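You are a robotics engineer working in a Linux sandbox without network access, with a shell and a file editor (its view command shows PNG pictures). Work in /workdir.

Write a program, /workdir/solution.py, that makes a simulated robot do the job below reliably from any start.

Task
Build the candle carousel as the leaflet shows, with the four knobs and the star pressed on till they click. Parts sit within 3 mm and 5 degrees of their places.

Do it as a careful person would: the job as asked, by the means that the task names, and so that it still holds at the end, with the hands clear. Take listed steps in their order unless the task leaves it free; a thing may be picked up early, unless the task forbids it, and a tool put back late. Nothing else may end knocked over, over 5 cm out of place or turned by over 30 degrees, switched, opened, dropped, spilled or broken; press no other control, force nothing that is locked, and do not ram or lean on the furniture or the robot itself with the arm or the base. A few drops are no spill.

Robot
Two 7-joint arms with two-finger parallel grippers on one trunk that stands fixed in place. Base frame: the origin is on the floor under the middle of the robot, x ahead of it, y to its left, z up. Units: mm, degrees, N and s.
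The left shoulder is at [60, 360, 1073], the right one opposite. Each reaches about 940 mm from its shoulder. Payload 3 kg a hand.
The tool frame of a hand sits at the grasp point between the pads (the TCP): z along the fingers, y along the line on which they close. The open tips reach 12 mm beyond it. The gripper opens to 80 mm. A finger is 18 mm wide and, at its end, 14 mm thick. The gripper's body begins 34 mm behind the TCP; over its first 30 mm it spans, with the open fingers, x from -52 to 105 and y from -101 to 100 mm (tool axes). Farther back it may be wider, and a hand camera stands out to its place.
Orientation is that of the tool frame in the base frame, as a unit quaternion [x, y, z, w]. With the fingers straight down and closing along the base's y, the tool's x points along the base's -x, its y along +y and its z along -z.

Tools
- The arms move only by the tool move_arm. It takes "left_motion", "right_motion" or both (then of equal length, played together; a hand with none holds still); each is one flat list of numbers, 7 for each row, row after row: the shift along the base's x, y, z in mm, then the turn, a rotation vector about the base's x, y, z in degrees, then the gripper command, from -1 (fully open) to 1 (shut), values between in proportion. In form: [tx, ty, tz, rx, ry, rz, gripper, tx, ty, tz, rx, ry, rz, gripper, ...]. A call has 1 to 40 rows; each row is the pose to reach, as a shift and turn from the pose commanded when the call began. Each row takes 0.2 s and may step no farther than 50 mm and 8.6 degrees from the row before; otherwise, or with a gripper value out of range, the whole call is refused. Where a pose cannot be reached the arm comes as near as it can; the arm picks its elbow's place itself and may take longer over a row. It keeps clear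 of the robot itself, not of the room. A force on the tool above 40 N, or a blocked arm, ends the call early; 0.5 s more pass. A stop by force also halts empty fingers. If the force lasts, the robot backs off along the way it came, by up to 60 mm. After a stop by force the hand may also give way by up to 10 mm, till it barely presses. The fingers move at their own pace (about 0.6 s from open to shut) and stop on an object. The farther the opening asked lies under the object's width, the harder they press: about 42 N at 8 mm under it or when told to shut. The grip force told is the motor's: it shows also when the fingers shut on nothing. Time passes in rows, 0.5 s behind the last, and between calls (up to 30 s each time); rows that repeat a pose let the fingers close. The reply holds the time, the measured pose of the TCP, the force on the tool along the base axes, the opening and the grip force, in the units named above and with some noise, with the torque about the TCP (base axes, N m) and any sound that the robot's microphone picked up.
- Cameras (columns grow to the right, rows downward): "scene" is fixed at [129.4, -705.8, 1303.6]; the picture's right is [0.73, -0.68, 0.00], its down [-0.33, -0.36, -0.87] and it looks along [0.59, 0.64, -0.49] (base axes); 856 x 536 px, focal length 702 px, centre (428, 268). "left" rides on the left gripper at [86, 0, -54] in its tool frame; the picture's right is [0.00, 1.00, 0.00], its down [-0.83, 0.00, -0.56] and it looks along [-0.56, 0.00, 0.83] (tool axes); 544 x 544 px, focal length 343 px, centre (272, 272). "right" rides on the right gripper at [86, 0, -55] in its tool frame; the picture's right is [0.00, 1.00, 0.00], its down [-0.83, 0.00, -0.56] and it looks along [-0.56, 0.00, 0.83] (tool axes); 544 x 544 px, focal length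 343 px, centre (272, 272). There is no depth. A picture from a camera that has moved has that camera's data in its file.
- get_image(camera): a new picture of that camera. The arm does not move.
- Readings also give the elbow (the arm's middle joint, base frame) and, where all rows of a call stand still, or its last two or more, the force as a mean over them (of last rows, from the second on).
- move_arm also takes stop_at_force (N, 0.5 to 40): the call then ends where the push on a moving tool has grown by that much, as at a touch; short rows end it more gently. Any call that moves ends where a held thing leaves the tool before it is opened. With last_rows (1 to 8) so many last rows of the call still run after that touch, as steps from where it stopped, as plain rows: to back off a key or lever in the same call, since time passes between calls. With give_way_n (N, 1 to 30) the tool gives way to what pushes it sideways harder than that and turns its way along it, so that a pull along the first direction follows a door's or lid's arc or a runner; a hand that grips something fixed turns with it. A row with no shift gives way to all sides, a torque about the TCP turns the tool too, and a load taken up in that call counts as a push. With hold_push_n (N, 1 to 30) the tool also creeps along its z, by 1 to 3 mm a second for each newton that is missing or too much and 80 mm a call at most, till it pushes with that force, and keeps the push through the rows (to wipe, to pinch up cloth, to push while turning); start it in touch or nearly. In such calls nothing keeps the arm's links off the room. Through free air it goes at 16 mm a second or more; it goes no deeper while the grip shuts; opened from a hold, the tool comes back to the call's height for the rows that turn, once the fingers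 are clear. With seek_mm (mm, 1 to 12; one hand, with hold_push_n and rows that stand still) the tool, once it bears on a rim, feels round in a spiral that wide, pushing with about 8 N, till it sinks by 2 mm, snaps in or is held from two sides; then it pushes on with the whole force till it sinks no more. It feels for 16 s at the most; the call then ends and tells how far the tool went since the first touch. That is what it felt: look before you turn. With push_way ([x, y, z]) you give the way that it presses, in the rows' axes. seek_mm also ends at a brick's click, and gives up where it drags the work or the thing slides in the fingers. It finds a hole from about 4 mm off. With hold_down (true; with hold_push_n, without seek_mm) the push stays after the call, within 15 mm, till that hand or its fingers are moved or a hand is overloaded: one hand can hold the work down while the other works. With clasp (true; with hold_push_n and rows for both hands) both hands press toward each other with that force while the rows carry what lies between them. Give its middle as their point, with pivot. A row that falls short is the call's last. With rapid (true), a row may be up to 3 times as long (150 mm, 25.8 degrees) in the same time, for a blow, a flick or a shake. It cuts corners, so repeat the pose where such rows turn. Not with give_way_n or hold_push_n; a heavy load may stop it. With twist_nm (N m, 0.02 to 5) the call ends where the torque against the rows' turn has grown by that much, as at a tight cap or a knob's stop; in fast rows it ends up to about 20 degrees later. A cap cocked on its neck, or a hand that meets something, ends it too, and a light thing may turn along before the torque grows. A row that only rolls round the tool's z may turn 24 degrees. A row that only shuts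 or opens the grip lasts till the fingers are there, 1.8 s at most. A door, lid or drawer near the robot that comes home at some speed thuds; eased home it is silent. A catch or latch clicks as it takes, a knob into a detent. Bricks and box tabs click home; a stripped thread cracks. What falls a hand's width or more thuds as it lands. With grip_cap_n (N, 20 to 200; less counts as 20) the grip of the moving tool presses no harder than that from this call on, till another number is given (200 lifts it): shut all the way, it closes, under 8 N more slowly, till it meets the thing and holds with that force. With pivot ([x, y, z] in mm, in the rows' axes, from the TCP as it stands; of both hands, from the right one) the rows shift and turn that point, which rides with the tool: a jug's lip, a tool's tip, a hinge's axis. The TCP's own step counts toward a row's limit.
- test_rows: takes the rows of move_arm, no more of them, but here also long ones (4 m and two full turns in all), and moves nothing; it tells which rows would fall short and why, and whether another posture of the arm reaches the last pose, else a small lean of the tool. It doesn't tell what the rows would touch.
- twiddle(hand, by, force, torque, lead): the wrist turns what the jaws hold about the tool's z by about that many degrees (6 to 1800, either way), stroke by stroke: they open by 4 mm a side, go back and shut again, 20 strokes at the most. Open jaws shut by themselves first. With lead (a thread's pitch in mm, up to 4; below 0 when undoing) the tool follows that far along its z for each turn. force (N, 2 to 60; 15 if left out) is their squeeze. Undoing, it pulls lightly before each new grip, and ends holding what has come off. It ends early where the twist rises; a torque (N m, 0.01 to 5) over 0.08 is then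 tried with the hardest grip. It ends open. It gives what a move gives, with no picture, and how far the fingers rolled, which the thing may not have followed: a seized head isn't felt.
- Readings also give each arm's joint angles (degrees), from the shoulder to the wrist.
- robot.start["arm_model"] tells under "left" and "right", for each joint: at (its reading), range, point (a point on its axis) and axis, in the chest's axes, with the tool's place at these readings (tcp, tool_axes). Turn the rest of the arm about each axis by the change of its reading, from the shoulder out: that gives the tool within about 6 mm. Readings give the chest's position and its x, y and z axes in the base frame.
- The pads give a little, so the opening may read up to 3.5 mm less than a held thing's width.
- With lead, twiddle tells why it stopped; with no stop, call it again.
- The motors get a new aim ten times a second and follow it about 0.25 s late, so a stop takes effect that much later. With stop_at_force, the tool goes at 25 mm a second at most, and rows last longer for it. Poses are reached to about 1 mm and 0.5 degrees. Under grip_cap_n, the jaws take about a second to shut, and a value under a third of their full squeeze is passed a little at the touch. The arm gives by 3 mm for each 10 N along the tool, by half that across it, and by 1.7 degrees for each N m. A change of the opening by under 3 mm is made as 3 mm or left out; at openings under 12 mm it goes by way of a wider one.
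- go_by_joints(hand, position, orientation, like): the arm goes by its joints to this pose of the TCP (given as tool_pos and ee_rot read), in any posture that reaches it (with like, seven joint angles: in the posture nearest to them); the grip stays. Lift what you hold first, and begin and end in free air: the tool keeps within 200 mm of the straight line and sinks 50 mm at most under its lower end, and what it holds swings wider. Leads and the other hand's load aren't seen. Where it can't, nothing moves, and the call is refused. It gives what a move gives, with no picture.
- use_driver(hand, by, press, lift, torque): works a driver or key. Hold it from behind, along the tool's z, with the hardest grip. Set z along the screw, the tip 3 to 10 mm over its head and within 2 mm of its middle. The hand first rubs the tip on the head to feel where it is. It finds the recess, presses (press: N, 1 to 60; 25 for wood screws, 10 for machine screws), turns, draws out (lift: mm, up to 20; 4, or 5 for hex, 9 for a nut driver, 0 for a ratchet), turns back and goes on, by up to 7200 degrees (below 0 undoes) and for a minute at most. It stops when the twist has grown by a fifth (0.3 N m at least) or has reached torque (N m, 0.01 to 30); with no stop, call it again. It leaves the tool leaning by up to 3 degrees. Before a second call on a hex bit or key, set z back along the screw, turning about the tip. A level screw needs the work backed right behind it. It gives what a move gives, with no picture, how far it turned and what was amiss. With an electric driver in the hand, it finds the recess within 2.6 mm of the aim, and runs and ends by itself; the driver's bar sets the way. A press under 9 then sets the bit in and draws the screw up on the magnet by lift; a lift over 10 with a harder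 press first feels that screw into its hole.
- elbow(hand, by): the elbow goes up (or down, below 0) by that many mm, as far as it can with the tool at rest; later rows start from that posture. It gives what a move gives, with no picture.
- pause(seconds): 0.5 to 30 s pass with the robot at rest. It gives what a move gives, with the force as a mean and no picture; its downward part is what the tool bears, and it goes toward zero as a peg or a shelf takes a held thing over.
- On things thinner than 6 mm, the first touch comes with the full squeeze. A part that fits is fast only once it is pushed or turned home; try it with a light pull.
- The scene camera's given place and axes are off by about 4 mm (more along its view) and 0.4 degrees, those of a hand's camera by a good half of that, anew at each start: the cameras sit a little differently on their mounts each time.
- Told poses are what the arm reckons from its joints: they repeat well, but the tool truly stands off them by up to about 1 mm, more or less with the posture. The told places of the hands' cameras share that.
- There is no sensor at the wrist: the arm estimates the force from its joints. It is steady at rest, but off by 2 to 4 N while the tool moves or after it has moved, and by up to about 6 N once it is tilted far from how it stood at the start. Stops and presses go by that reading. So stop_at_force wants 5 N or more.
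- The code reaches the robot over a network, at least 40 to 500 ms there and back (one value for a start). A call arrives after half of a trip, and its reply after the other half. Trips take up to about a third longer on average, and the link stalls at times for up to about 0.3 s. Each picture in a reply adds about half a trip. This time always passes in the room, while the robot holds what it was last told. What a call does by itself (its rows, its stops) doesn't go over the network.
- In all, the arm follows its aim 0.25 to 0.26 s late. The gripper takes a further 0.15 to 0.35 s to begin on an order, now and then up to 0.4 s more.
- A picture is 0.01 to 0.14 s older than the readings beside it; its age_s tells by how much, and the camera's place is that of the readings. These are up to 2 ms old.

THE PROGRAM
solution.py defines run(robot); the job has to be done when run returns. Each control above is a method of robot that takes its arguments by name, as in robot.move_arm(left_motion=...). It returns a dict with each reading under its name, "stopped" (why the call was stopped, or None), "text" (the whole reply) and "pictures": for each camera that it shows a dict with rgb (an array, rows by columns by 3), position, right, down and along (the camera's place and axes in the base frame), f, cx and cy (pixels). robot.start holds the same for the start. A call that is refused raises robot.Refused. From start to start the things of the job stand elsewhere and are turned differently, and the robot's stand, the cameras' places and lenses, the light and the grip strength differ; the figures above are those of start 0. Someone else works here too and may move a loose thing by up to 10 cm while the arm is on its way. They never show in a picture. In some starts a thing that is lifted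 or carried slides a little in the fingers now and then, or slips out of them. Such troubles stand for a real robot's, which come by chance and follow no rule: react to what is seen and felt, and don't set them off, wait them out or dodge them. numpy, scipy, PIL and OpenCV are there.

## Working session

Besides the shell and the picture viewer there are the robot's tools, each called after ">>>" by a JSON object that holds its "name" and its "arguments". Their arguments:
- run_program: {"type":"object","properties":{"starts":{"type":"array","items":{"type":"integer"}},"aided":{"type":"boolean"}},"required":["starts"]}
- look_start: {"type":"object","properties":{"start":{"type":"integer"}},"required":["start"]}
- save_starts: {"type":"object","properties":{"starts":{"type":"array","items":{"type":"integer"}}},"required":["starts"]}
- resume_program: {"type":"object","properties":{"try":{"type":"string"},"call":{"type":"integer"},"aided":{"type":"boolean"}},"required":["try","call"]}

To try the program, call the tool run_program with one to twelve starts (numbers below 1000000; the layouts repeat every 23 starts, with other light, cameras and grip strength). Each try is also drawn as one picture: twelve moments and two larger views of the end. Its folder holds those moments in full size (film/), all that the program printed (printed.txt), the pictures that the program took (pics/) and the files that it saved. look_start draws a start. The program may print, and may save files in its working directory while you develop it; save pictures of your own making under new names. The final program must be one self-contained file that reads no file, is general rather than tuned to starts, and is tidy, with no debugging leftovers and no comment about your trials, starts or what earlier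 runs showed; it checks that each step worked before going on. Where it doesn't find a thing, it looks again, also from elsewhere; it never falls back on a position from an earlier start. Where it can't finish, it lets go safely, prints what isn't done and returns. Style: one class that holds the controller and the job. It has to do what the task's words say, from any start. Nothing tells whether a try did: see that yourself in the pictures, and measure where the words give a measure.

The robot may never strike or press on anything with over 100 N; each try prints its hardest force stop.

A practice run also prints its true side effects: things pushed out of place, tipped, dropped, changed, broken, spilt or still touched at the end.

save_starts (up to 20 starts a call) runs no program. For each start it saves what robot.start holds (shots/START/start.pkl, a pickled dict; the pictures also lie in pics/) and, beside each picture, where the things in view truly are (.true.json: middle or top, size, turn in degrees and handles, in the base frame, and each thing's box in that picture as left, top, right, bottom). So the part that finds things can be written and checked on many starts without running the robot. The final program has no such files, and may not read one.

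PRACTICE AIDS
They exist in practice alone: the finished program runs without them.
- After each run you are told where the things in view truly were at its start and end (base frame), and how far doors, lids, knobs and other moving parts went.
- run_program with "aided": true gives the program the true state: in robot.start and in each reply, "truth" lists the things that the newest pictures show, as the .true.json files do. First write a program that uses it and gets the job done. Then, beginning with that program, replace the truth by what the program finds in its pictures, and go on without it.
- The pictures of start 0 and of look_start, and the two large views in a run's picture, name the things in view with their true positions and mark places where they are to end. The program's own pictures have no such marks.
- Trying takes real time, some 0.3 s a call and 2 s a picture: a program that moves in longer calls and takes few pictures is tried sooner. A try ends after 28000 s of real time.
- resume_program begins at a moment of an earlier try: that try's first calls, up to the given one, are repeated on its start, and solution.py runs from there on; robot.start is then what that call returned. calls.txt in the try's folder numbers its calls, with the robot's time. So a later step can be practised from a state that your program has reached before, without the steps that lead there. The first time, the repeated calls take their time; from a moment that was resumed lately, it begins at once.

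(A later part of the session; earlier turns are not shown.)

View /workdir/v/m.png

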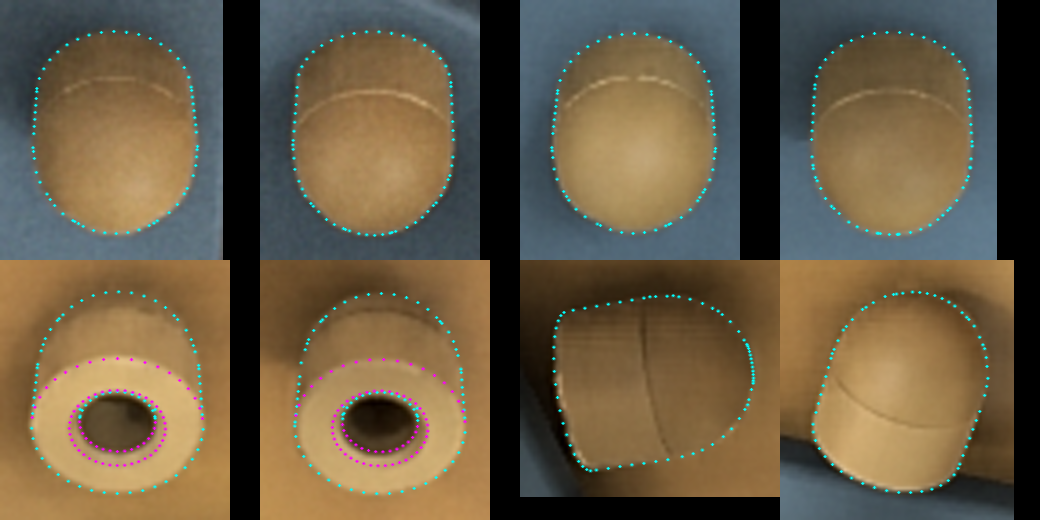

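```bash
cd /workdir && ls && wc -l src/*.py
```

```text
__pycache__
ana.py
build.py
cam.py
dev.py
ds.py
dv.py
ed.py
harness.py
lg.sh
lib.py
mont.py
pics
pk.py
prm.py
rect.py
runs
shots
solution.py
src
src_ctx2
start0
sv.py
t1.py
t10.py
t11.py
t12.py
t13.py
t14.py
t2.py
t20.py
t21.py
t22.py
t23.py
t24.py
t25.py
t3.py
t4.py
t5.py
t6.py
t7.py
t8.py
t9.py
tab.py
v
   78 src/a_head.py
  145 src/b_shapes.py
  165 src/c_parts.py
  172 src/d_vision.py
  158 src/e_search.py
  275 src/f_room.py
  427 src/g_job.py
 1420 total
```

```bash
cd /workdir && cat src/a_head.py src/b_shapes.py src/c_parts.py
```

```text
"""Builds the candle carousel in the order of its leaflet.

Parts are found by colour in the hand cameras' pictures and measured by fitting their outlines.
Grasps and ways are chosen for clearance against a model of everything on the table.
Lengths are in mm, angles in degrees, and a pose is a 4 x 4 matrix.
"""
from functools import lru_cache
from itertools import product
from types import SimpleNamespace as Record

import cv2
import numpy as np
from scipy import ndimage
from scipy.spatial.transform import Rotation

UP = np.array([0.0, 0.0, 1.0])


# ---------------------------------------------------------------- poses

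def pose(place=(0, 0, 0), turn=(0, 0, 0)):
    """A pose from a place and a rotation vector (or rotation matrix)."""
    out = np.eye(4)
    out[:3, 3] = place
    out[:3, :3] = turn if np.ndim(turn) == 2 else cv2.Rodrigues(np.radians(np.array(turn, float)))[0]
    return out


def inverse(a):
    return pose(-a[:3, 3] @ a[:3, :3], a[:3, :3].T)


def apply(a, points):
    return np.asarray(points, float) @ a[:3, :3].T + a[:3, 3]


def shifted(a, by):
    return pose(a[:3, 3] + by, a[:3, :3])


def turn_of(matrix):
    return Rotation.from_matrix(matrix[:3, :3]).as_rotvec(degrees=True)


def unit(v):
    return v / np.maximum(np.linalg.norm(v, axis=-1, keepdims=True), 1e-9)


def length(v):
    return float(np.linalg.norm(v))


def angle(a, b):
    return float(np.degrees(np.arccos(np.clip(unit(a) @ unit(b), -1, 1))))


def heading(v):
    return float(np.degrees(np.arctan2(v[1], v[0])))


def toward(azimuth):
    return np.array([np.cos(np.radians(azimuth)), np.sin(np.radians(azimuth)), 0.0])


def wrap(degrees):
    return (degrees + 180) % 360 - 180


def swing(a, b):
    """The shortest rotation (as a vector) that takes direction a to b."""
    axis = np.cross(a, b)
    return unit(axis if length(axis) > 1e-6 else np.cross(a, [0.6, 0.8, 0.0])) * angle(a, b)


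def standing(place, yaw=0.0):
    return pose(place, (0, 0, yaw))


# ---------------------------------------------------------------- shapes

CELL, RIM = 0.25, 12.0


def distance_table(outline):
    """Signed distances to a polygon on a grid, and the grid's corner."""
    corner = outline.min(0) - RIM
    size = np.ceil((outline.max(0) + RIM - corner) / CELL).astype(int) + 1
    inside = np.zeros(size[::-1], np.uint8)
    cv2.fillPoly(inside, [np.round((outline - corner) / CELL * 16).astype(np.int32)], 1, shift=4)
    table = cv2.distanceTransform(1 - inside, cv2.DIST_L2, 5) - cv2.distanceTransform(inside, cv2.DIST_L2, 5)
    return (table + 1) * CELL, corner


def along(a, b, step):
    count = max(int(round(length(b - a) / step)), 1)
    return a + np.outer((np.arange(count) + 0.5) / count, b - a)


def edge_rows(points, tangent, side_a, side_b, span):
    """Edge samples: point, tangent, the normals of the two faces that meet there, length stood for."""
    columns = [np.broadcast_to(c, points.shape) for c in (points, tangent, side_a, side_b)]
    return np.column_stack(columns + [np.full(len(points), span)])


def lathe(profile, colour, at=(0, 0, 0), step=1.5):
    """A turned piece; profile lists (radius, height) from the bottom outward and up."""
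    profile = np.array(profile, float)
    sides = unit(np.diff(profile, axis=0))
    normals = sides[:, ::-1] * [1, -1]

    def ring(radius, height, angles):
        return np.column_stack([radius * np.cos(angles), radius * np.sin(angles), np.full(len(angles), height)])

    rows, skin = [], []
    for i, (a, b) in enumerate(zip(profile, profile[1:])):
        count = int(np.clip(2 * np.pi * max(a[0], b[0]) / step, 32, 240))
        angles, half = np.arange(count) * 2 * np.pi / count, np.pi / count
        if abs(sides[i, 1]) > 0.05:
            for point in along(a, b, step):
                rows.append(edge_rows(ring(*point, angles), ring(*sides[i], angles), ring(*normals[i], angles - half),
                                      ring(*normals[i], angles + half), min(length(b - a), step)))
        if i and normals[i - 1] @ sides[i] < 0:
            rows.append(edge_rows(ring(*a, angles), ring(1, 0, angles + np.pi / 2), ring(*normals[i - 1], angles),
                                  ring(*normals[i], angles), a[0] * 2 * half))
        spacing = 4.0 if profile[:, 0].max() < 30 else 7.0
        for point in along(a, b, spacing) if length(b - a) < 2 else np.vstack([along(a, b, spacing), b]):
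            count = max(int(2 * np.pi * point[0] / spacing), 5)
            skin.append(ring(*point, np.arange(count) * 2 * np.pi / count))
    whole = np.vstack([profile, profile[::-1] * [-1, 1]]) if profile[0, 0] == 0 else profile
    return make_piece(rows, skin, whole, None, colour, pose(at))


def plate(outline, low, high, colour, frame=None, step=1.5):
    """A flat piece; outline runs anticlockwise in its frame's x and y, low and high bound its z."""
    outline = np.array(outline, float)
    corners = np.column_stack([outline, np.zeros(len(outline))])
    sides = unit(np.roll(corners, -1, 0) - corners)
    normals = np.cross(sides, UP)
    rows, skin = [], []
    for i, (a, b) in enumerate(zip(corners, np.roll(corners, -1, 0))):
        for height, face in ((low, -UP), (high, UP)):
            points = along(a, b, step) + height * UP
            rows.append(edge_rows(points, sides[i], normals[i], face, length(b - a) / len(points)))
            skin.append(along(a, b, 5.0) + height * UP)
        if normals[i - 1] @ sides[i] < 0:
            rows.append(edge_rows(along(a + low * UP, a + high * UP, step), UP, normals[i - 1], normals[i], step))
    grid = np.mgrid[tuple(slice(a, b, 7.0) for a, b in zip(outline.min(0), outline.max(0)))].reshape(2, -1).T
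    skin += [[[*p, high]] for p in grid if cv2.pointPolygonTest(outline.astype(np.float32), tuple(p), False) > 0]
    return make_piece(rows, skin, outline, (low, high), colour, np.eye(4) if frame is None else frame)


def make_piece(rows, skin, outline, bounds, colour, frame):
    table, corner = distance_table(outline)
    return moved(Record(rows=np.vstack(rows), skin=np.vstack(skin), table=table, corner=corner, bounds=bounds,
                        colour=colour, into=np.eye(4)), frame)


def moved(piece, frame):
    rows = piece.rows.copy()
    rows[:, :12] = (rows[:, :12].reshape(-1, 3) @ frame[:3, :3].T).reshape(-1, 12)
    rows[:, :3] += frame[:3, 3]
    return Record(**dict(vars(piece), rows=rows, skin=apply(frame, piece.skin), into=piece.into @ inverse(frame)))


def make_shape(*pieces):
    """Joins pieces, leaving out flush seams and whatever lies inside another piece."""
    shape = Record(pieces=pieces)
    rows = np.vstack([np.column_stack([p.rows, np.full(len(p.rows), COLOURS.index(p.colour))]) for p in pieces])
    beyond = np.sort([distance(shape, rows[:, :3] + 0.8 * rows[:, k:k + 3]) for k in (6, 9)], axis=0)
    seam = (abs(beyond[0]) < 0.3) & (beyond[1] > 0.3)
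    rows = rows[(distance(shape, rows[:, :3]) > -0.4) & ~seam]
    skin = np.vstack([p.skin for p in pieces])
    shape.skin = skin[distance(shape, skin) > -0.4]
    shape.point, shape.tangent, shape.side_a, shape.side_b = rows[:, :12].reshape(-1, 4, 3).transpose(1, 0, 2).copy()
    shape.span, shape.colour = rows[:, 12], rows[:, 13].astype(int)
    shape.sharp = (shape.side_a * shape.side_b).sum(1) < 0.85
    shape.middle = (skin.min(0) + skin.max(0)) / 2
    shape.radius = np.linalg.norm(skin - shape.middle, axis=1).max() + 1
    return shape


def distance(shape, points):
    """Signed distance from points in the shape's frame to its surface."""
    best = np.full(len(points), 1e3)
    for piece in shape.pieces:
        local = apply(piece.into, points)
        flat = local[:, :2] if piece.bounds else np.column_stack([np.hypot(local[:, 0], local[:, 1]), local[:, 2]])
        cells = (flat - piece.corner) / CELL
        kept = np.clip(np.round(cells), 0, np.array(piece.table.shape[::-1]) - 1).astype(int)
        beyond = np.hypot(*(cells - kept).T) * CELL
        here = piece.table[kept[:, 1], kept[:, 0]] + np.where(beyond > CELL, 0.7 * beyond, 0)
        if piece.bounds:
            here = np.maximum(here, np.maximum(piece.bounds[0] - local[:, 2], local[:, 2] - piece.bounds[1]))
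        best = np.minimum(best, here)
    return best


def hidden(shape, points, eye, margin):
    """Which points the shape hides from the eye (all in the shape's frame)."""
    way = unit(eye - points)
    nearest = ((shape.middle - points) * way).sum(1)
    room = shape.radius ** 2 - ((shape.middle - points) ** 2).sum(1) + nearest ** 2
    half = np.sqrt(np.maximum(room, 0))
    gone, end = np.maximum(nearest - half, 0.8), np.minimum(nearest + half, np.linalg.norm(eye - points, axis=1))
    out = np.zeros(len(points), bool)
    live = np.flatnonzero(gone < end)
    for count in range(30):
        if not len(live):
            break
        gap = distance(shape, points[live] + gone[live, None] * way[live])
        out[live[gap < margin]] = True
        gone[live] += np.maximum(gap, 1.0 + 0.15 * count)
        live = live[(gap >= margin) & (gone[live] < end[live])]
    return out


def arc(centre, radius, first, last, count):
    angles = np.radians(np.linspace(first, last, count))
    return [(centre[0] + radius * np.cos(a), centre[1] + radius * np.sin(a)) for a in angles]


def tube(inner, outer, low, high, colour, at=(0, 0, 0)):
    return lathe([(inner, low), (outer, low), (outer, high), (inner, high)] + [(inner, low)] * (inner > 0), colour, at)


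# ---------------------------------------------------------------- the parts and the hand

TABLE, MAT = 740.0, 8.0

# Middle and half width of each colour in saturation, hue and brightness.
TONES = {
    "any": ((0, 0, 0), (99, 99, 99)),
    "red": ((1.00, -0.80, 4.0), (0.60, 0.52, 9.0)),
    "green": ((-0.03, 0.72, 4.0), (0.32, 0.45, 9.0)),
    "white": ((0.06, 0.06, 5.3), (0.22, 0.16, 0.7)),
    "steel": ((0.10, 0.06, 4.5), (0.32, 0.20, 9.0)),
    "dark": ((0.07, 0.05, 3.5), (0.40, 0.30, 1.1)),
    "wood": ((0.55, 0.21, 4.5), (0.12, 0.14, 9.0)),
    "brass": ((1.80, 0.85, 4.5), (0.98, 0.70, 9.0)),
    "brown": ((0.55, -0.05, 4.0), (0.28, 0.15, 9.0)),
    "blue": ((-0.34, 0.08, 4.0), (0.20, 0.18, 9.0)),
    "table": ((0.76, 0.25, 4.5), (0.20, 0.15, 9.0)),
}
COLOURS = list(TONES)

PILLAR_RING, CANDLE_RING, PEG_RING = 70.7, 82.0, 33.0


def base_shape():
    disc = lathe([(0, 0), (101, 0), (101, 16), (99, 18), (0, 18)], "brown")
    bush = [(0, 18), (11.75, 18), (11.75, 36), (4.8, 36), (3.3, 34.5), (3.3, 19), (0, 19)]
    socket = [(0, 18), (12, 18), (12, 33.5), (5.8, 33.5), (4.3, 32), (4.3, 18.5), (0, 18.5)]
    cup = [(0, 18), (16, 18), (16, 20), (10.3, 20), (10.3, 34.5), (8.3, 34.5), (7.3, 33.5), (7.3, 20), (0, 20)]
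    return make_shape(disc, lathe(bush, "brass"),
                      *[lathe(socket, "red", PILLAR_RING * toward(45 + 90 * k)) for k in range(4)],
                      *[lathe(cup, "brass", CANDLE_RING * toward(90 * k)) for k in range(4)])


def spindle_shape():
    shaft = [(0, 0), (2, 0), (3, 1), (3, 14), (4, 14), (4, 132), (2.5, 133), (2.5, 165), (1.5, 166), (0, 166)]
    return make_shape(tube(0, 11, 14, 20, "brass"), lathe(shaft, "steel"))


def turntable_shape():
    peg = [(0, 6), (3, 6), (3, 16), (2, 17), (0, 17)]
    return make_shape(lathe([(4.5, 1.5), (6, 0), (48, 0), (48, 6), (4.5, 6)], "white"), tube(4.5, 10, 6, 26, "wood"),
                      *[lathe(peg, "wood", PEG_RING * toward(120 * k)) for k in range(3)])


def tree_shape():
    trunk = [(0, 11), (3.4, 11), (3.4, 1.2), (4.6, 0), (8.8, 0), (8.8, 13), (0, 13)]
    crown = [(0, 13), (12.5, 13), (12.5, 23), (7, 25.5), (10, 25.5), (10, 33), (3.75, 37), (7.4, 37), (0.4, 54), (0, 54)]
    return make_shape(lathe(crown, "green"), lathe(trunk, "brown"))


def candle_shape():
    return make_shape(lathe([(0, 0), (6, 0), (7, 1), (7, 53.5), (3, 60), (0, 60)], "red"))


def pillar_shape():
    return make_shape(lathe([(0, 0), (3, 0), (4, 1), (4, 14), (9, 14), (9, 24), (6, 27.25), (8.5, 31), (6, 34.5),
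                             (9, 50), (8.25, 66), (6, 82), (8.5, 86), (6, 90), (9, 93), (9, 109), (4, 109), (4, 127),
                             (3, 128), (0, 128)], "wood"))


def brace_shape():
    arm = [(10, -7.5), (64, -7.5), (64, 7.5), (10, 7.5)]
    return make_shape(tube(4.8, 14, 0, 16, "red"),
                      *[tube(4.4, 11.5, 0, 8, "red", PILLAR_RING * toward(90 * k)) for k in range(4)],
                      *[plate(arm, 0, 8, "red", standing((0, 0, 0), 90 * k)) for k in range(4)])


def knob_shape():
    return make_shape(lathe([(0, 9), (4.3, 9), (4.3, 1.2), (5.4, 0), (8.5, 0), (9, 0.5), (9, 10), (8.4, 13), (6.8, 16), (4.2, 18.5), (1.2, 19.8), (0, 20)], "wood"))


def fan_shape():
    blade = [(10, -3), (79.7, -16.2), (82.5, -13.5), (82.5, 13.5), (79.7, 16.2), (10, 3)]
    return make_shape(tube(2.8, 11.5, 0, 22, "wood"),
                      *[plate(blade, -1, 1, "wood", standing((0, 0, 12.2), 36 * k) @ pose(turn=(20, 0, 0)))
                        for k in range(10)])


def star_shape():
    points = [(7 if k % 2 else 16) * toward(90 + 36 * k)[:2] for k in range(10)]
    return make_shape(lathe([(0, 9), (2.75, 9), (2.75, 1.2), (4, 0), (7.5, 0), (8, 0.5), (8, 12.5), (0, 16)], "brass"),
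                      plate(points, -2, 2, "brass", pose((0, 0, 24.5), (90, 0, 0))))


def grip(at, width, dip, turns=24, azimuths=(0,)):
    """A way to hold a part: the point between the pads, the width there, how far below it the fingers reach,
    in how many like places round the part it is found, and the ways in which the fingers may point there."""
    return Record(at=np.array(at, float), width=width, dips=np.atleast_1d(dip), turns=turns, azimuths=azimuths)


def lying_grip(height, width, dip, turns=24):
    return grip((0, 0, height), width, dip, turns, (90, 270))


def part(shape, host, seats, entry, upright, lying=None, tilts=(0,), period=0, lean=2.0, topples=None, holder=None,
         yaws=24, clicks=False):
    """A kind of part.

    host: the kind that it goes on. seats: its places on the base (for trees, on the turntable).
    entry: how far it goes down from where it meets the host. upright, lying: its grips. tilts: how it may rest.
    period: the turn after which it looks the same (0 if round). lean: how far it may lean when upright.
    topples: the lean up to which it rights itself (None if it cannot stand). holder: the cup that it comes in.
    yaws: in how many turns it may sit in its seat."""
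    return Record(shape=shape, host=host, seats=seats, entry=entry, upright=upright, lying=lying, tilts=tilts,
                  period=period, lean=lean, topples=topples, holder=holder, yaws=yaws, clicks=clicks)


def ring_of(count, radius, height, first=0.0):
    return [pose(radius * toward(first + 360 * k / count) + height * UP) for k in range(count)]


def holder_shape(radius, height, bore):
    return make_shape(tube(bore, radius, -2, height - 2, "table"))


PARTS = {
    "base": part(base_shape(), None, [np.eye(4)], 0, grip((0, 0, 29), 23.5, 8, 4, (0, 22, 45, 67)), period=90, lean=0.3),
    "spindle": part(spindle_shape(), "base", ring_of(1, 0, 22), 14, grip((0, 0, 145), 5, 10), lying_grip(115, 8, 3),
                    (0, 93), holder=holder_shape(10, 16, 3.5)),
    "turntable": part(turntable_shape(), "spindle", ring_of(1, 0, 42), 146,
                      grip((PEG_RING, 0, 12), 6, 4.5, 3, (150, 165, 180, 195, 210)), period=120, lean=8, topples=0),
    "tree": part(tree_shape(), "turntable", ring_of(3, PEG_RING, 6), 11, grip((0, 0, 18), 25, 4),
                 lying_grip(17, 25, (10, 7, 3.5)), (0, 92), topples=8),
    "candle": part(candle_shape(), "base", ring_of(4, CANDLE_RING, 20), 14.5, grip((0, 0, 44), 14, 9),
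                   lying_grip(42, 14, 5.5), (0, 90), topples=0, holder=holder_shape(14, 14, 7.5)),
    "pillar": part(pillar_shape(), "base", ring_of(4, PILLAR_RING, 19.5, 45), 14, grip((0, 0, 101), 18, 8),
                   lying_grip(101, 18, 7), (0, 90), holder=holder_shape(11, 16, 4.5)),
    "brace": part(brace_shape(), "pillar", [standing((0, 0, 128.5), 45)], 60, grip((42, 0, 4), 15, (6, 2.5), 4, (0, 180)),
                  period=90, lean=6, topples=0, yaws=4),
    "knob": part(knob_shape(), "brace", ring_of(4, PILLAR_RING, 136.5, 45), 11, grip((0, 0, 6), 18, 4.3),
                 lying_grip(8.5, 18, (7.3, 5)), (0, 90, 135, 180), topples=16, clicks=True),
    "fan": part(fan_shape(), "spindle", ring_of(1, 0, 154.5), 33.5, grip((0, 0, 19), 23, 2.5, 10, (0, 18)),
                period=36, lean=6, topples=0),
    "star": part(star_shape(), "fan", ring_of(1, 0, 176.5), 11.5, grip((0, 0, 25), 4, 8, 2),
                 lying_grip(9, 18.8, (7.5, 6), 1), (0, 101), period=180, topples=16, clicks=True),
}

DOWN = pose(turn=(0, 180, 0))
CAMERA = pose((85.7, 0, -54), (0, -34.24, 0)) @ pose(turn=(0, 0, 90))


def pad_edges(opening):
    """The straight edges of both finger pads that the hand's camera sees, in the tool frame."""
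    rows = []
    for side in (1, -1):
        for a, b, out in (((8.7, 9, 10.0), (8.7, 3, 10.0), UP), ((10.16, 9.3, -5), (10.16, 9.3, 7), (0, side, 0)),
                          ((6, 7.98, -6.46), (-7, 7.98, -6.46), (0, side, 0)),
                          ((-8.7, 9.5, -5.33), (-8.7, 3, -5.33), (-1, 0, 0))):
            a, b = (np.add(end, (0, opening / 2, 0)) * (1, side, 1) for end in (a, b))
            eye, out = unit(CAMERA[:3, 3] - a), 0.1 * np.array(out)
            rows.append(edge_rows(along(a, b, 0.7), unit(b - a), out + eye, out - eye, 0.7))
    rows = np.vstack(rows)
    return Record(pieces=(), point=rows[:, :3], tangent=rows[:, 3:6], side_a=rows[:, 6:9], side_b=rows[:, 9:12],
                  span=rows[:, 12], colour=np.full(len(rows), COLOURS.index("dark")), sharp=np.ones(len(rows), bool))


@lru_cache(None)
def fingers(opening):
    """Both fingers in the tool frame."""
    pad, shank = [(0, -7), (15, -7), (14, 12), (0, 12)], [(7, -7), (17, -40), (29, -40), (15, -7)]
    frame = pose(turn=[[0, 0, 1], [1, 0, 0], [0, 1, 0]])
    return make_shape(*[plate(np.add(outline, (opening / 2, 0))[::side] * (side, 1), -10.5, 10.5, "any", frame)
                        for side in (1, -1) for outline in (pad, shank)])
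```

```bash
cd /workdir && cat src/d_vision.py src/e_search.py
```

```text
# ---------------------------------------------------------------- pictures

def project(view, points):
    local = apply(view.into, points)
    return view.centre + view.f * local[..., :2] / np.maximum(local[..., 2:], 1.0)


def rays(view, pixels):
    flat = (np.asarray(pixels, float) - view.centre) / view.f
    return unit(np.concatenate([flat, np.ones(flat.shape[:-1] + (1,))], -1) @ view.pose[:3, :3].T)


def on_level(view, pixels, height):
    way = rays(view, pixels)
    return view.pose[:3, 3] + way * (height - view.pose[2, 3]) / np.minimum(way[..., 2:], -1e-3)


def sample(image, pixels):
    grid = pixels.reshape(-1, 2).astype(np.float32)
    padded = np.pad(grid, ((0, -len(grid) % 512), (0, 0))).reshape(-1, 512, 2)
    values = cv2.remap(image, padded, None, cv2.INTER_LINEAR, borderMode=cv2.BORDER_REPLICATE)
    return values.reshape((-1,) + image.shape[2:])[:len(grid)].reshape(pixels.shape[:-1] + image.shape[2:])


def in_frame(view, pixels, margin=3):
    return ((pixels > margin) & (pixels < np.array(view.rgb.shape[1::-1]) - 1 - margin)).all(-1)


def tones(rgb):
    """Saturation, hue and brightness, on a scale that the exposure does not change."""
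    red, green, blue = cv2.split(np.log(cv2.GaussianBlur(rgb.astype(np.float32), (0, 0), 1.0) + 6))
    return red - blue, 2 * green - red - blue, (red + green + blue) / 3


def colour_balance(views):
    """A camera's colour cast and gain, from the table and the mats in its views."""
    ground = np.mgrid[600:880:4, -480:540:4, TABLE:TABLE + 1].reshape(3, -1).T
    seen = np.vstack([sample(cv2.merge(tones(view.rgb)[:2]), pixels[sample(view.free, pixels) * in_frame(view, pixels) > 0])
                      for view in views for pixels in [project(view, ground)]])
    table, mat = (np.median(seen[abs(seen[:, 0] - np.percentile(seen[:, 0], p)) < 0.1], axis=0) for p in (80, 8))
    for _ in range(4):
        table, mat = (np.median(seen[np.abs(seen - middle).max(1) < 0.15], axis=0) for middle in (table, mat))
    return Record(table=table, gain=1.05 / np.clip(table[0] - mat[0], 0.8, 1.35))


def add_colours(view, balance):
    """Gives the view a map for each colour: how well each pixel matches it, from 0 to 1."""
    saturation, hue, brightness = tones(view.rgb)
    seen = (0.73 + (saturation - float(balance.table[0])) * float(balance.gain),
            0.25 + (hue - float(balance.table[1])) * float(balance.gain), brightness)
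    view.colours = np.array([1 / (1 + sum(((s - m) / w) ** 2 for s, m, w in zip(seen, *tone)) ** 2)
                             for tone in TONES.values()], np.float32)


def told_pose(picture):
    left, _, right = np.linalg.svd(np.column_stack([picture["right"], picture["down"], picture["along"]]))
    return pose(picture["position"], left @ right)


def make_view(picture, camera, tool, opening):
    """A hand camera's picture with the poses of camera and tool."""
    red, green, blue = cv2.split(np.log(cv2.GaussianBlur(picture["rgb"].astype(np.float32), (0, 0), 0.7) + 25))
    view = Record(rgb=picture["rgb"], pose=camera, into=inverse(camera), tool=tool, f=picture["f"], colours=None,
                  centre=np.array([picture["cx"], picture["cy"]]) - 0.5, free=np.ones(red.shape, np.float32),
                  contrast=cv2.merge([(red + green + blue) / 3, 1.6 * (red - green), 1.6 * (green - blue)]),
                  blockers=[(fingers(round(opening)), tool)])
    for finger in view.blockers[0][0].pieces:
        corners = np.round(project(view, apply(tool, finger.skin))).astype(np.int32)
        cv2.fillConvexPoly(view.free, cv2.convexHull(corners), 0)
    return view


def visible_edges(shape, where, view, others=(), most=260):
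    """The shape's edge samples that the view should show: index, and whether each is on the outline."""
    eye = apply(inverse(where), view.pose[:3, 3])
    sight = eye - shape.point
    front_a, front_b = (shape.side_a * sight).sum(1) > 0, (shape.side_b * sight).sum(1) > 0
    outline = front_a != front_b
    index = np.flatnonzero(outline | (front_a & front_b & shape.sharp))
    index = index[in_frame(view, project(view, apply(where, shape.point[index])))]
    share = max(len(index) / (2 * most), 1)
    index = index[(np.arange(len(index)) * 0.618034 % 1) * share < 1]
    if shape.pieces:
        index = index[~hidden(shape, shape.point[index], eye, -0.3)]
    for other, place in list(others) + view.blockers:
        into = inverse(place)
        index = index[~hidden(other, apply(into @ where, shape.point[index]), apply(into, view.pose[:3, 3]), 0.3)]
    return Record(index=index, outline=outline[index], share=share)


def match_edges(shape, where, view, edges, reach, pivot):
    """Looks across each edge sample for the picture's edge: its offset in pixels, the trust in it, the
    offset's change with a shift and turn of the shape, and the length of edge (pixels) that the sample stands for."""
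    index, turn = edges.index, where[:3, :3]
    points = apply(where, shape.point[index])
    sight = points - view.pose[:3, 3]
    outward = (shape.side_a[index] + shape.side_b[index]) @ turn.T
    tangent = shape.tangent[index] @ turn.T
    across = np.cross(tangent, sight)
    across *= np.where((across * outward).sum(1) < 0, -1, 1)[:, None]
    across = np.where(shape.sharp[index, None], across, np.cross(sight, np.cross(outward, sight)))
    across = across @ view.pose[:3, :3]
    across /= np.maximum(np.hypot(across[:, 0], across[:, 1]), 1e-9)[:, None]
    normal, depth = across[:, :2], sight @ view.pose[:3, 2]
    pull = across @ view.pose[:3, :3].T * (view.f / depth)[:, None]
    slope = np.column_stack([pull, np.radians(np.cross(points - pivot, pull))])

    steps = np.arange(-np.ceil(2.2 * reach) - 1.5, np.ceil(2.2 * reach) + 1.6, 0.5 if reach < 3 else 1.0)
    spots = project(view, points)[:, None] + steps[:, None] * normal[:, None]
    side = normal[:, None, ::-1] * [0.7, -0.7]
    seen = sample(view.contrast, spots + side) + sample(view.contrast, spots - side)
    strength = np.linalg.norm(seen[:, 2:] - seen[:, :-2], axis=2) / (4 * (steps[1] - steps[0]))
    before, here, after = strength[:, :-2], strength[:, 1:-1], strength[:, 2:]
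    offset = steps[2:-2] + (steps[1] - steps[0]) * np.clip(
        0.5 * (before - after) / np.minimum(before - 2 * here + after, -1e-6), -0.5, 0.5)
    weight = ((here >= before) & (here > after)) * here ** 2 / (here ** 2 + 0.045 ** 2)
    if view.colours is not None:
        inner = np.clip(np.round(spots[:, 2:-2] - 2 * normal[:, None]).astype(int), 0,
                        np.array(view.rgb.shape[1::-1]) - 1)
        weight *= 0.15 + 0.85 * view.colours[shape.colour[index, None], inner[..., 1], inner[..., 0]]
    weight *= np.exp(-0.5 * (offset / reach) ** 2)
    keen = weight ** 2 * np.sqrt(here)
    offset = (keen * offset).sum(1) / (keen.sum(1) + 1e-12)
    extent = shape.span[index] * view.f / depth * np.linalg.norm(np.cross(tangent, unit(sight)), axis=1)
    return offset, weight.max(1), slope, extent * edges.share * np.where(edges.outline, 1.0, 0.6)


def fit(shape, start, views, slack, others=(), reaches=(5, 3, 1.8, 1.0), pivot=None, axes=None, prior=None):
    """Fits the shape's edges to the views. slack: how far it may shift along and turn about the given axes.
    Gives the pose, the share of its edges that were found, a score, and the doubt left in the six figures."""
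    prior = start if prior is None else prior
    pivot = shape.middle if pivot is None else np.array(pivot, float)
    frame = np.kron(np.eye(2), np.eye(3) if axes is None else axes)
    stiff = np.zeros((7, 7))
    stiff[:6, :6], stiff[6, 6] = frame @ np.diag(1 / np.square(np.array(slack, float))) @ frame.T, 1 / 0.25 ** 2
    where, bleed, normal = start, 0.0, stiff
    found = total = 0.0
    for stage, reach in enumerate(reaches):
        if stage != len(reaches) - 1 or not stage:
            edges = [visible_edges(shape, where, view, others) for view in views]
        for _ in range(3):
            centre = apply(where, pivot)
            away = np.r_[centre - apply(prior, pivot), turn_of(where[:3, :3] @ prior[:3, :3].T), bleed]
            normal, pull, found, total = stiff.copy(), -stiff @ away, 0.0, 0.0
            for view, seen in zip(views, edges):
                if len(seen.index):
                    offset, trust, slope, extent = match_edges(shape, where, view, seen, reach, centre)
                    slope = np.column_stack([slope, seen.outline])
                    weight = trust * extent / (8 * (0.2 + 0.25 * reach) ** 2)
                    normal += slope.T @ (slope * weight[:, None])
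                    pull += slope.T @ (weight * (offset - bleed * seen.outline))
                    found, total = found + trust @ extent, total + extent.sum()
            step = np.linalg.solve(normal, pull)
            where = pose(centre + step[:3], step[3:6]) @ pose(-centre) @ where
            bleed += step[6]
    doubt = np.sqrt(np.diag(frame.T @ np.linalg.inv(normal)[:6, :6] @ frame))
    return Record(pose=where, share=found / max(total, 30.0), score=found - 0.3 * total, seen=total, doubt=doubt)


def camera_mount(pictures):
    """Where a hand's camera truly sits in the tool frame, from how it sees the open finger pads."""
    views, pads = [make_view(picture, CAMERA, np.eye(4), 80) for picture in pictures], pad_edges(80)
    shifts = np.mgrid[-8:8.1:0.8, -8:8.1:0.8, -8:8.1:0.8].reshape(3, -1).T
    outward, score = 0.6 * unit(pads.side_a + pads.side_b)[::4], 0
    for view in views:
        view.blockers = []
        outside, inside = (sample(view.contrast[..., 0], project(view, pads.point[::4] + shifts[:, None] + side))
                           for side in (outward, -outward))
        score += np.clip(outside - inside, -0.2, 0.4).sum(1)
    result = fit(pads, pose(shifts[score.argmax()]), views, (3, 3, 3, 0.15, 0.15, 0.15), reaches=(3, 1.5, 1.0),
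                 pivot=CAMERA[:3, 3], prior=np.eye(4))
    return pose(turn=(0, -0.25, 0)) @ inverse(result.pose) @ CAMERA


# ---------------------------------------------------------------- finding things

VOXEL = 3.0
SEARCH_BOX = np.array([[500, -600, TABLE - 1], [960, 680, TABLE + 20]])


def unexplained(view, known, colour):
    """The view's pixels that show neither the fingers nor this colour on any of the known (shape, pose) pairs."""
    free = view.free.copy()
    for shape, where in known:
        for piece in shape.pieces:
            points = apply(where, piece.skin if piece.colour == colour else np.zeros((0, 3)))
            for pixel, depth in zip(project(view, points), apply(view.into, points)[:, 2]):
                if depth > 30 and abs(pixel).max() < 2000:
                    cv2.circle(free, (int(pixel[0]), int(pixel[1])), int(view.f / depth * 3.6) + 1, 0, -1)
    return free


def colour_volume(views, known, colour, low, size, step=VOXEL):
    """For each cell of a box (indexed z, y, x), how well the views agree that it has the colour."""
    total = np.zeros((*size[::-1], 2), np.float32)
    for view in views:
        mask = unexplained(view, known, colour)
        image = cv2.merge([view.colours[COLOURS.index(colour)] * mask, mask])
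        lens = np.array([[view.f, 0, view.centre[0]], [0, view.f, view.centre[1]], [0, 0, 1]]) @ view.into[:3]
        for k, level in enumerate(total):
            warp = lens @ [[step, 0, low[0]], [0, step, low[1]], [0, 0, low[2] + k * step], [0, 0, 1]]
            level += cv2.warpPerspective(image, warp, level.shape[1::-1], flags=cv2.INTER_LINEAR | cv2.WARP_INVERSE_MAP)
    return total[..., 0] / np.maximum(total[..., 1], 1.5)


def resting(shape, tilt):
    """The shape tipped over by tilt, with its middle over the origin and its lowest point on it."""
    tipped = pose(turn=(tilt, 0, 0)) @ pose(-shape.middle * [0, 0, 1])
    return shifted(tipped, -apply(tipped, shape.skin)[:, 2].min() * UP)


@lru_cache(None)
def probes(kind, tilt):
    """For each colour of a resting part: points that should have it, and points beside them that should not."""
    shape = PARTS[kind].shape
    where = resting(shape, tilt)
    skin = apply(where, shape.skin)
    grid = np.mgrid[tuple(slice(a, b, 2.0) for a, b in zip(skin.min(0) - (9, 9, -2), skin.max(0) + (9, 9, 0)))]
    grid, out = np.moveaxis(grid, 0, -1), {}
    for colour in dict.fromkeys(piece.colour for piece in shape.pieces):
        pieces = Record(pieces=[piece for piece in shape.pieces if piece.colour == colour])
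        gap = distance(pieces, apply(inverse(where), grid.reshape(-1, 3))).reshape(grid.shape[:3])
        inside, beside = grid[gap < -0.8], grid[(gap < 8) & (gap.min(2, keepdims=True) > 3.5)]
        out[colour] = [points[np.random.default_rng(0).choice(len(points), 60 if shape.radius > 40 else 30)]
                       for points in (inside, beside)]
    return out


def rests(kind, tilts, step):
    """The ways in which a part may rest: tilt and yaw, in steps that move its ends by about step mm."""
    this = PARTS[kind]
    for tilt in tilts:
        period = 360 if tilt % 180 else this.period
        count = max(int(np.radians(period) * min(this.shape.radius, 60) / step), 1)
        yield from ((tilt, yaw) for yaw in np.arange(count) * period / count)


def search(kind, tilts, views, known, low, high, most):
    """Likely poses of a part whose foot lies in a box, by its colours alone: (score, pose), the best first."""
    shape = PARTS[kind].shape
    edge = int(shape.radius / VOXEL) + 5
    low = np.array(low, float) - VOXEL * np.array([edge, edge, 0])
    levels = int((high[2] - low[2]) / VOXEL) + 1
    size = np.r_[((high[:2] - low[:2]) / VOXEL).astype(int) + edge, levels + int(np.ptp(shape.skin[:, 2]) / VOXEL) + 4]
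    volumes = {colour: colour_volume(views, known, colour, low, size).ravel() for colour in probes(kind, 0)}
    strides = np.array([1, size[0], size[0] * size[1]])
    everywhere = np.mgrid[edge:size[0] - edge, edge:size[1] - edge, :levels].reshape(3, -1).T @ strides
    main = next(iter(volumes))
    stained = np.flatnonzero(volumes[main] > 0.4)
    allowed = np.zeros(size.prod(), bool)
    allowed[everywhere] = True
    found = []
    for tilt, yaw in rests(kind, tilts, 8.0):
        turn = standing((0, 0, 0), yaw)
        offsets = {colour: [np.round(apply(turn, points) / VOXEL).astype(int) @ strides for points in pair]
                   for colour, pair in probes(kind, tilt).items()}
        cells = np.unique(np.concatenate([stained - offset for offset in offsets[main][0][:3]]))
        cells = cells[allowed[np.clip(cells, 0, len(allowed) - 1)]]
        cells = cells[volumes[main][cells[:, None] + offsets[main][0][:10]].mean(1) > 0.35]
        score = np.mean([volumes[colour][cells[:, None] + inside].mean(1) - volumes[colour][cells[:, None] + beside].mean(1)
                         for colour, (inside, beside) in offsets.items()], axis=0)
        places = low + VOXEL * np.column_stack(np.unravel_index(cells, size[::-1])[::-1])
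        found += [(score[i], standing(places[i], yaw) @ resting(shape, tilt)) for i in peaks(score, places, most)]
    middles = np.array([apply(where, shape.middle) for _, where in found]).reshape(-1, 3)
    return [found[i] for i in peaks(np.array([score for score, _ in found]), middles, most)]


def peaks(score, places, most):
    """The indices of the best scores, none of them close to a better one."""
    score, out = score.copy(), []
    while len(out) < most and len(score) and score.max() > 0.08:
        out.append(score.argmax())
        score[np.hypot(*(places - places[out[-1]])[:, :2].T) < 14] = 0
    return out


def measure(kind, start, views, others, shift=6.0, reaches=(5, 3, 1.8, 1.0)):
    """Fits a resting part from a pose near its own."""
    this, upright = PARTS[kind], abs(start[2, 2]) > 0.9
    lean = this.lean if upright else 12.0
    spin = 15.0 if this.period else 0.01
    return fit(this.shape, start, views, (shift, shift, shift, lean, lean, spin), others, reaches, axes=start[:3, :3])


def settle(kind, tilts, middle, views, others):
    """Tries every way in which a part may rest with its middle at a place, and keeps the one that fits best."""
    shape, tries = PARTS[kind].shape, []
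    for tilt, yaw in rests(kind, tilts, 12.0):
        start = standing(middle, yaw) @ pose(turn=(tilt, 0, 0)) @ pose(-shape.middle)
        tries.append(measure(kind, start, views, others, reaches=(4, 2)))
    tries.sort(key=lambda result: -result.score)
    return max((measure(kind, result.pose, views, others, reaches=(2.5, 1.5, 1.0)) for result in tries[:3]),
               key=lambda result: result.score)


def overlaps(shape, where, others):
    """Whether a shape lies in one of the others, or is one of them."""
    points = apply(where, shape.skin)
    gaps = [distance(other, apply(inverse(place), points)) for other, place in others]
    return any((gap < -3).mean() > 0.03 or (gap < 1.5).mean() > 0.4 for gap in gaps)


def best_views(views, point, most):
    """The nearest of the views that have the point in their picture."""
    pixels = [project(view, point) for view in views]
    views = [view for view, pixel in zip(views, pixels) if in_frame(view, pixel, 10) and sample(view.free, pixel) > 0.5]
    return sorted(views, key=lambda view: length(view.pose[:3, 3] - point))[:most]


def beside(others, point, reach=150.0):
    return [(shape, where) for shape, where in others if length(apply(where, shape.middle) - point) < shape.radius + reach]


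def find(kind, tilts, views, known, floor, count):
    """Parts of a kind that rest on the table and are none of the known (shape, pose) pairs, the surest first."""
    shape, found = PARTS[kind].shape, []
    for colour_score, where in search(kind, tilts, views, known, *SEARCH_BOX, count + 2 + count // 2):
        middle = apply(where, shape.middle)
        near, others = best_views(views, middle, 4), beside(list(known) + [(shape, r.pose) for r in found], middle)
        if overlaps(shape, where, others) or middle[2] < floor[cells(middle)] - 2:
            continue
        if len(tilts) > 1 or kind == "turntable":
            result = settle(kind, tilts, middle, near, others)
        else:
            result = measure(kind, where, near, others)
        sunk = TABLE - apply(result.pose, shape.skin)[:, 2].min()
        result.trust = result.share + colour_score
        if result.share > 0.22 and result.trust > 0.6 and sunk < 5 and not overlaps(shape, result.pose, others):
            found.append(result)
    return sorted(found, key=lambda result: -result.trust)
```

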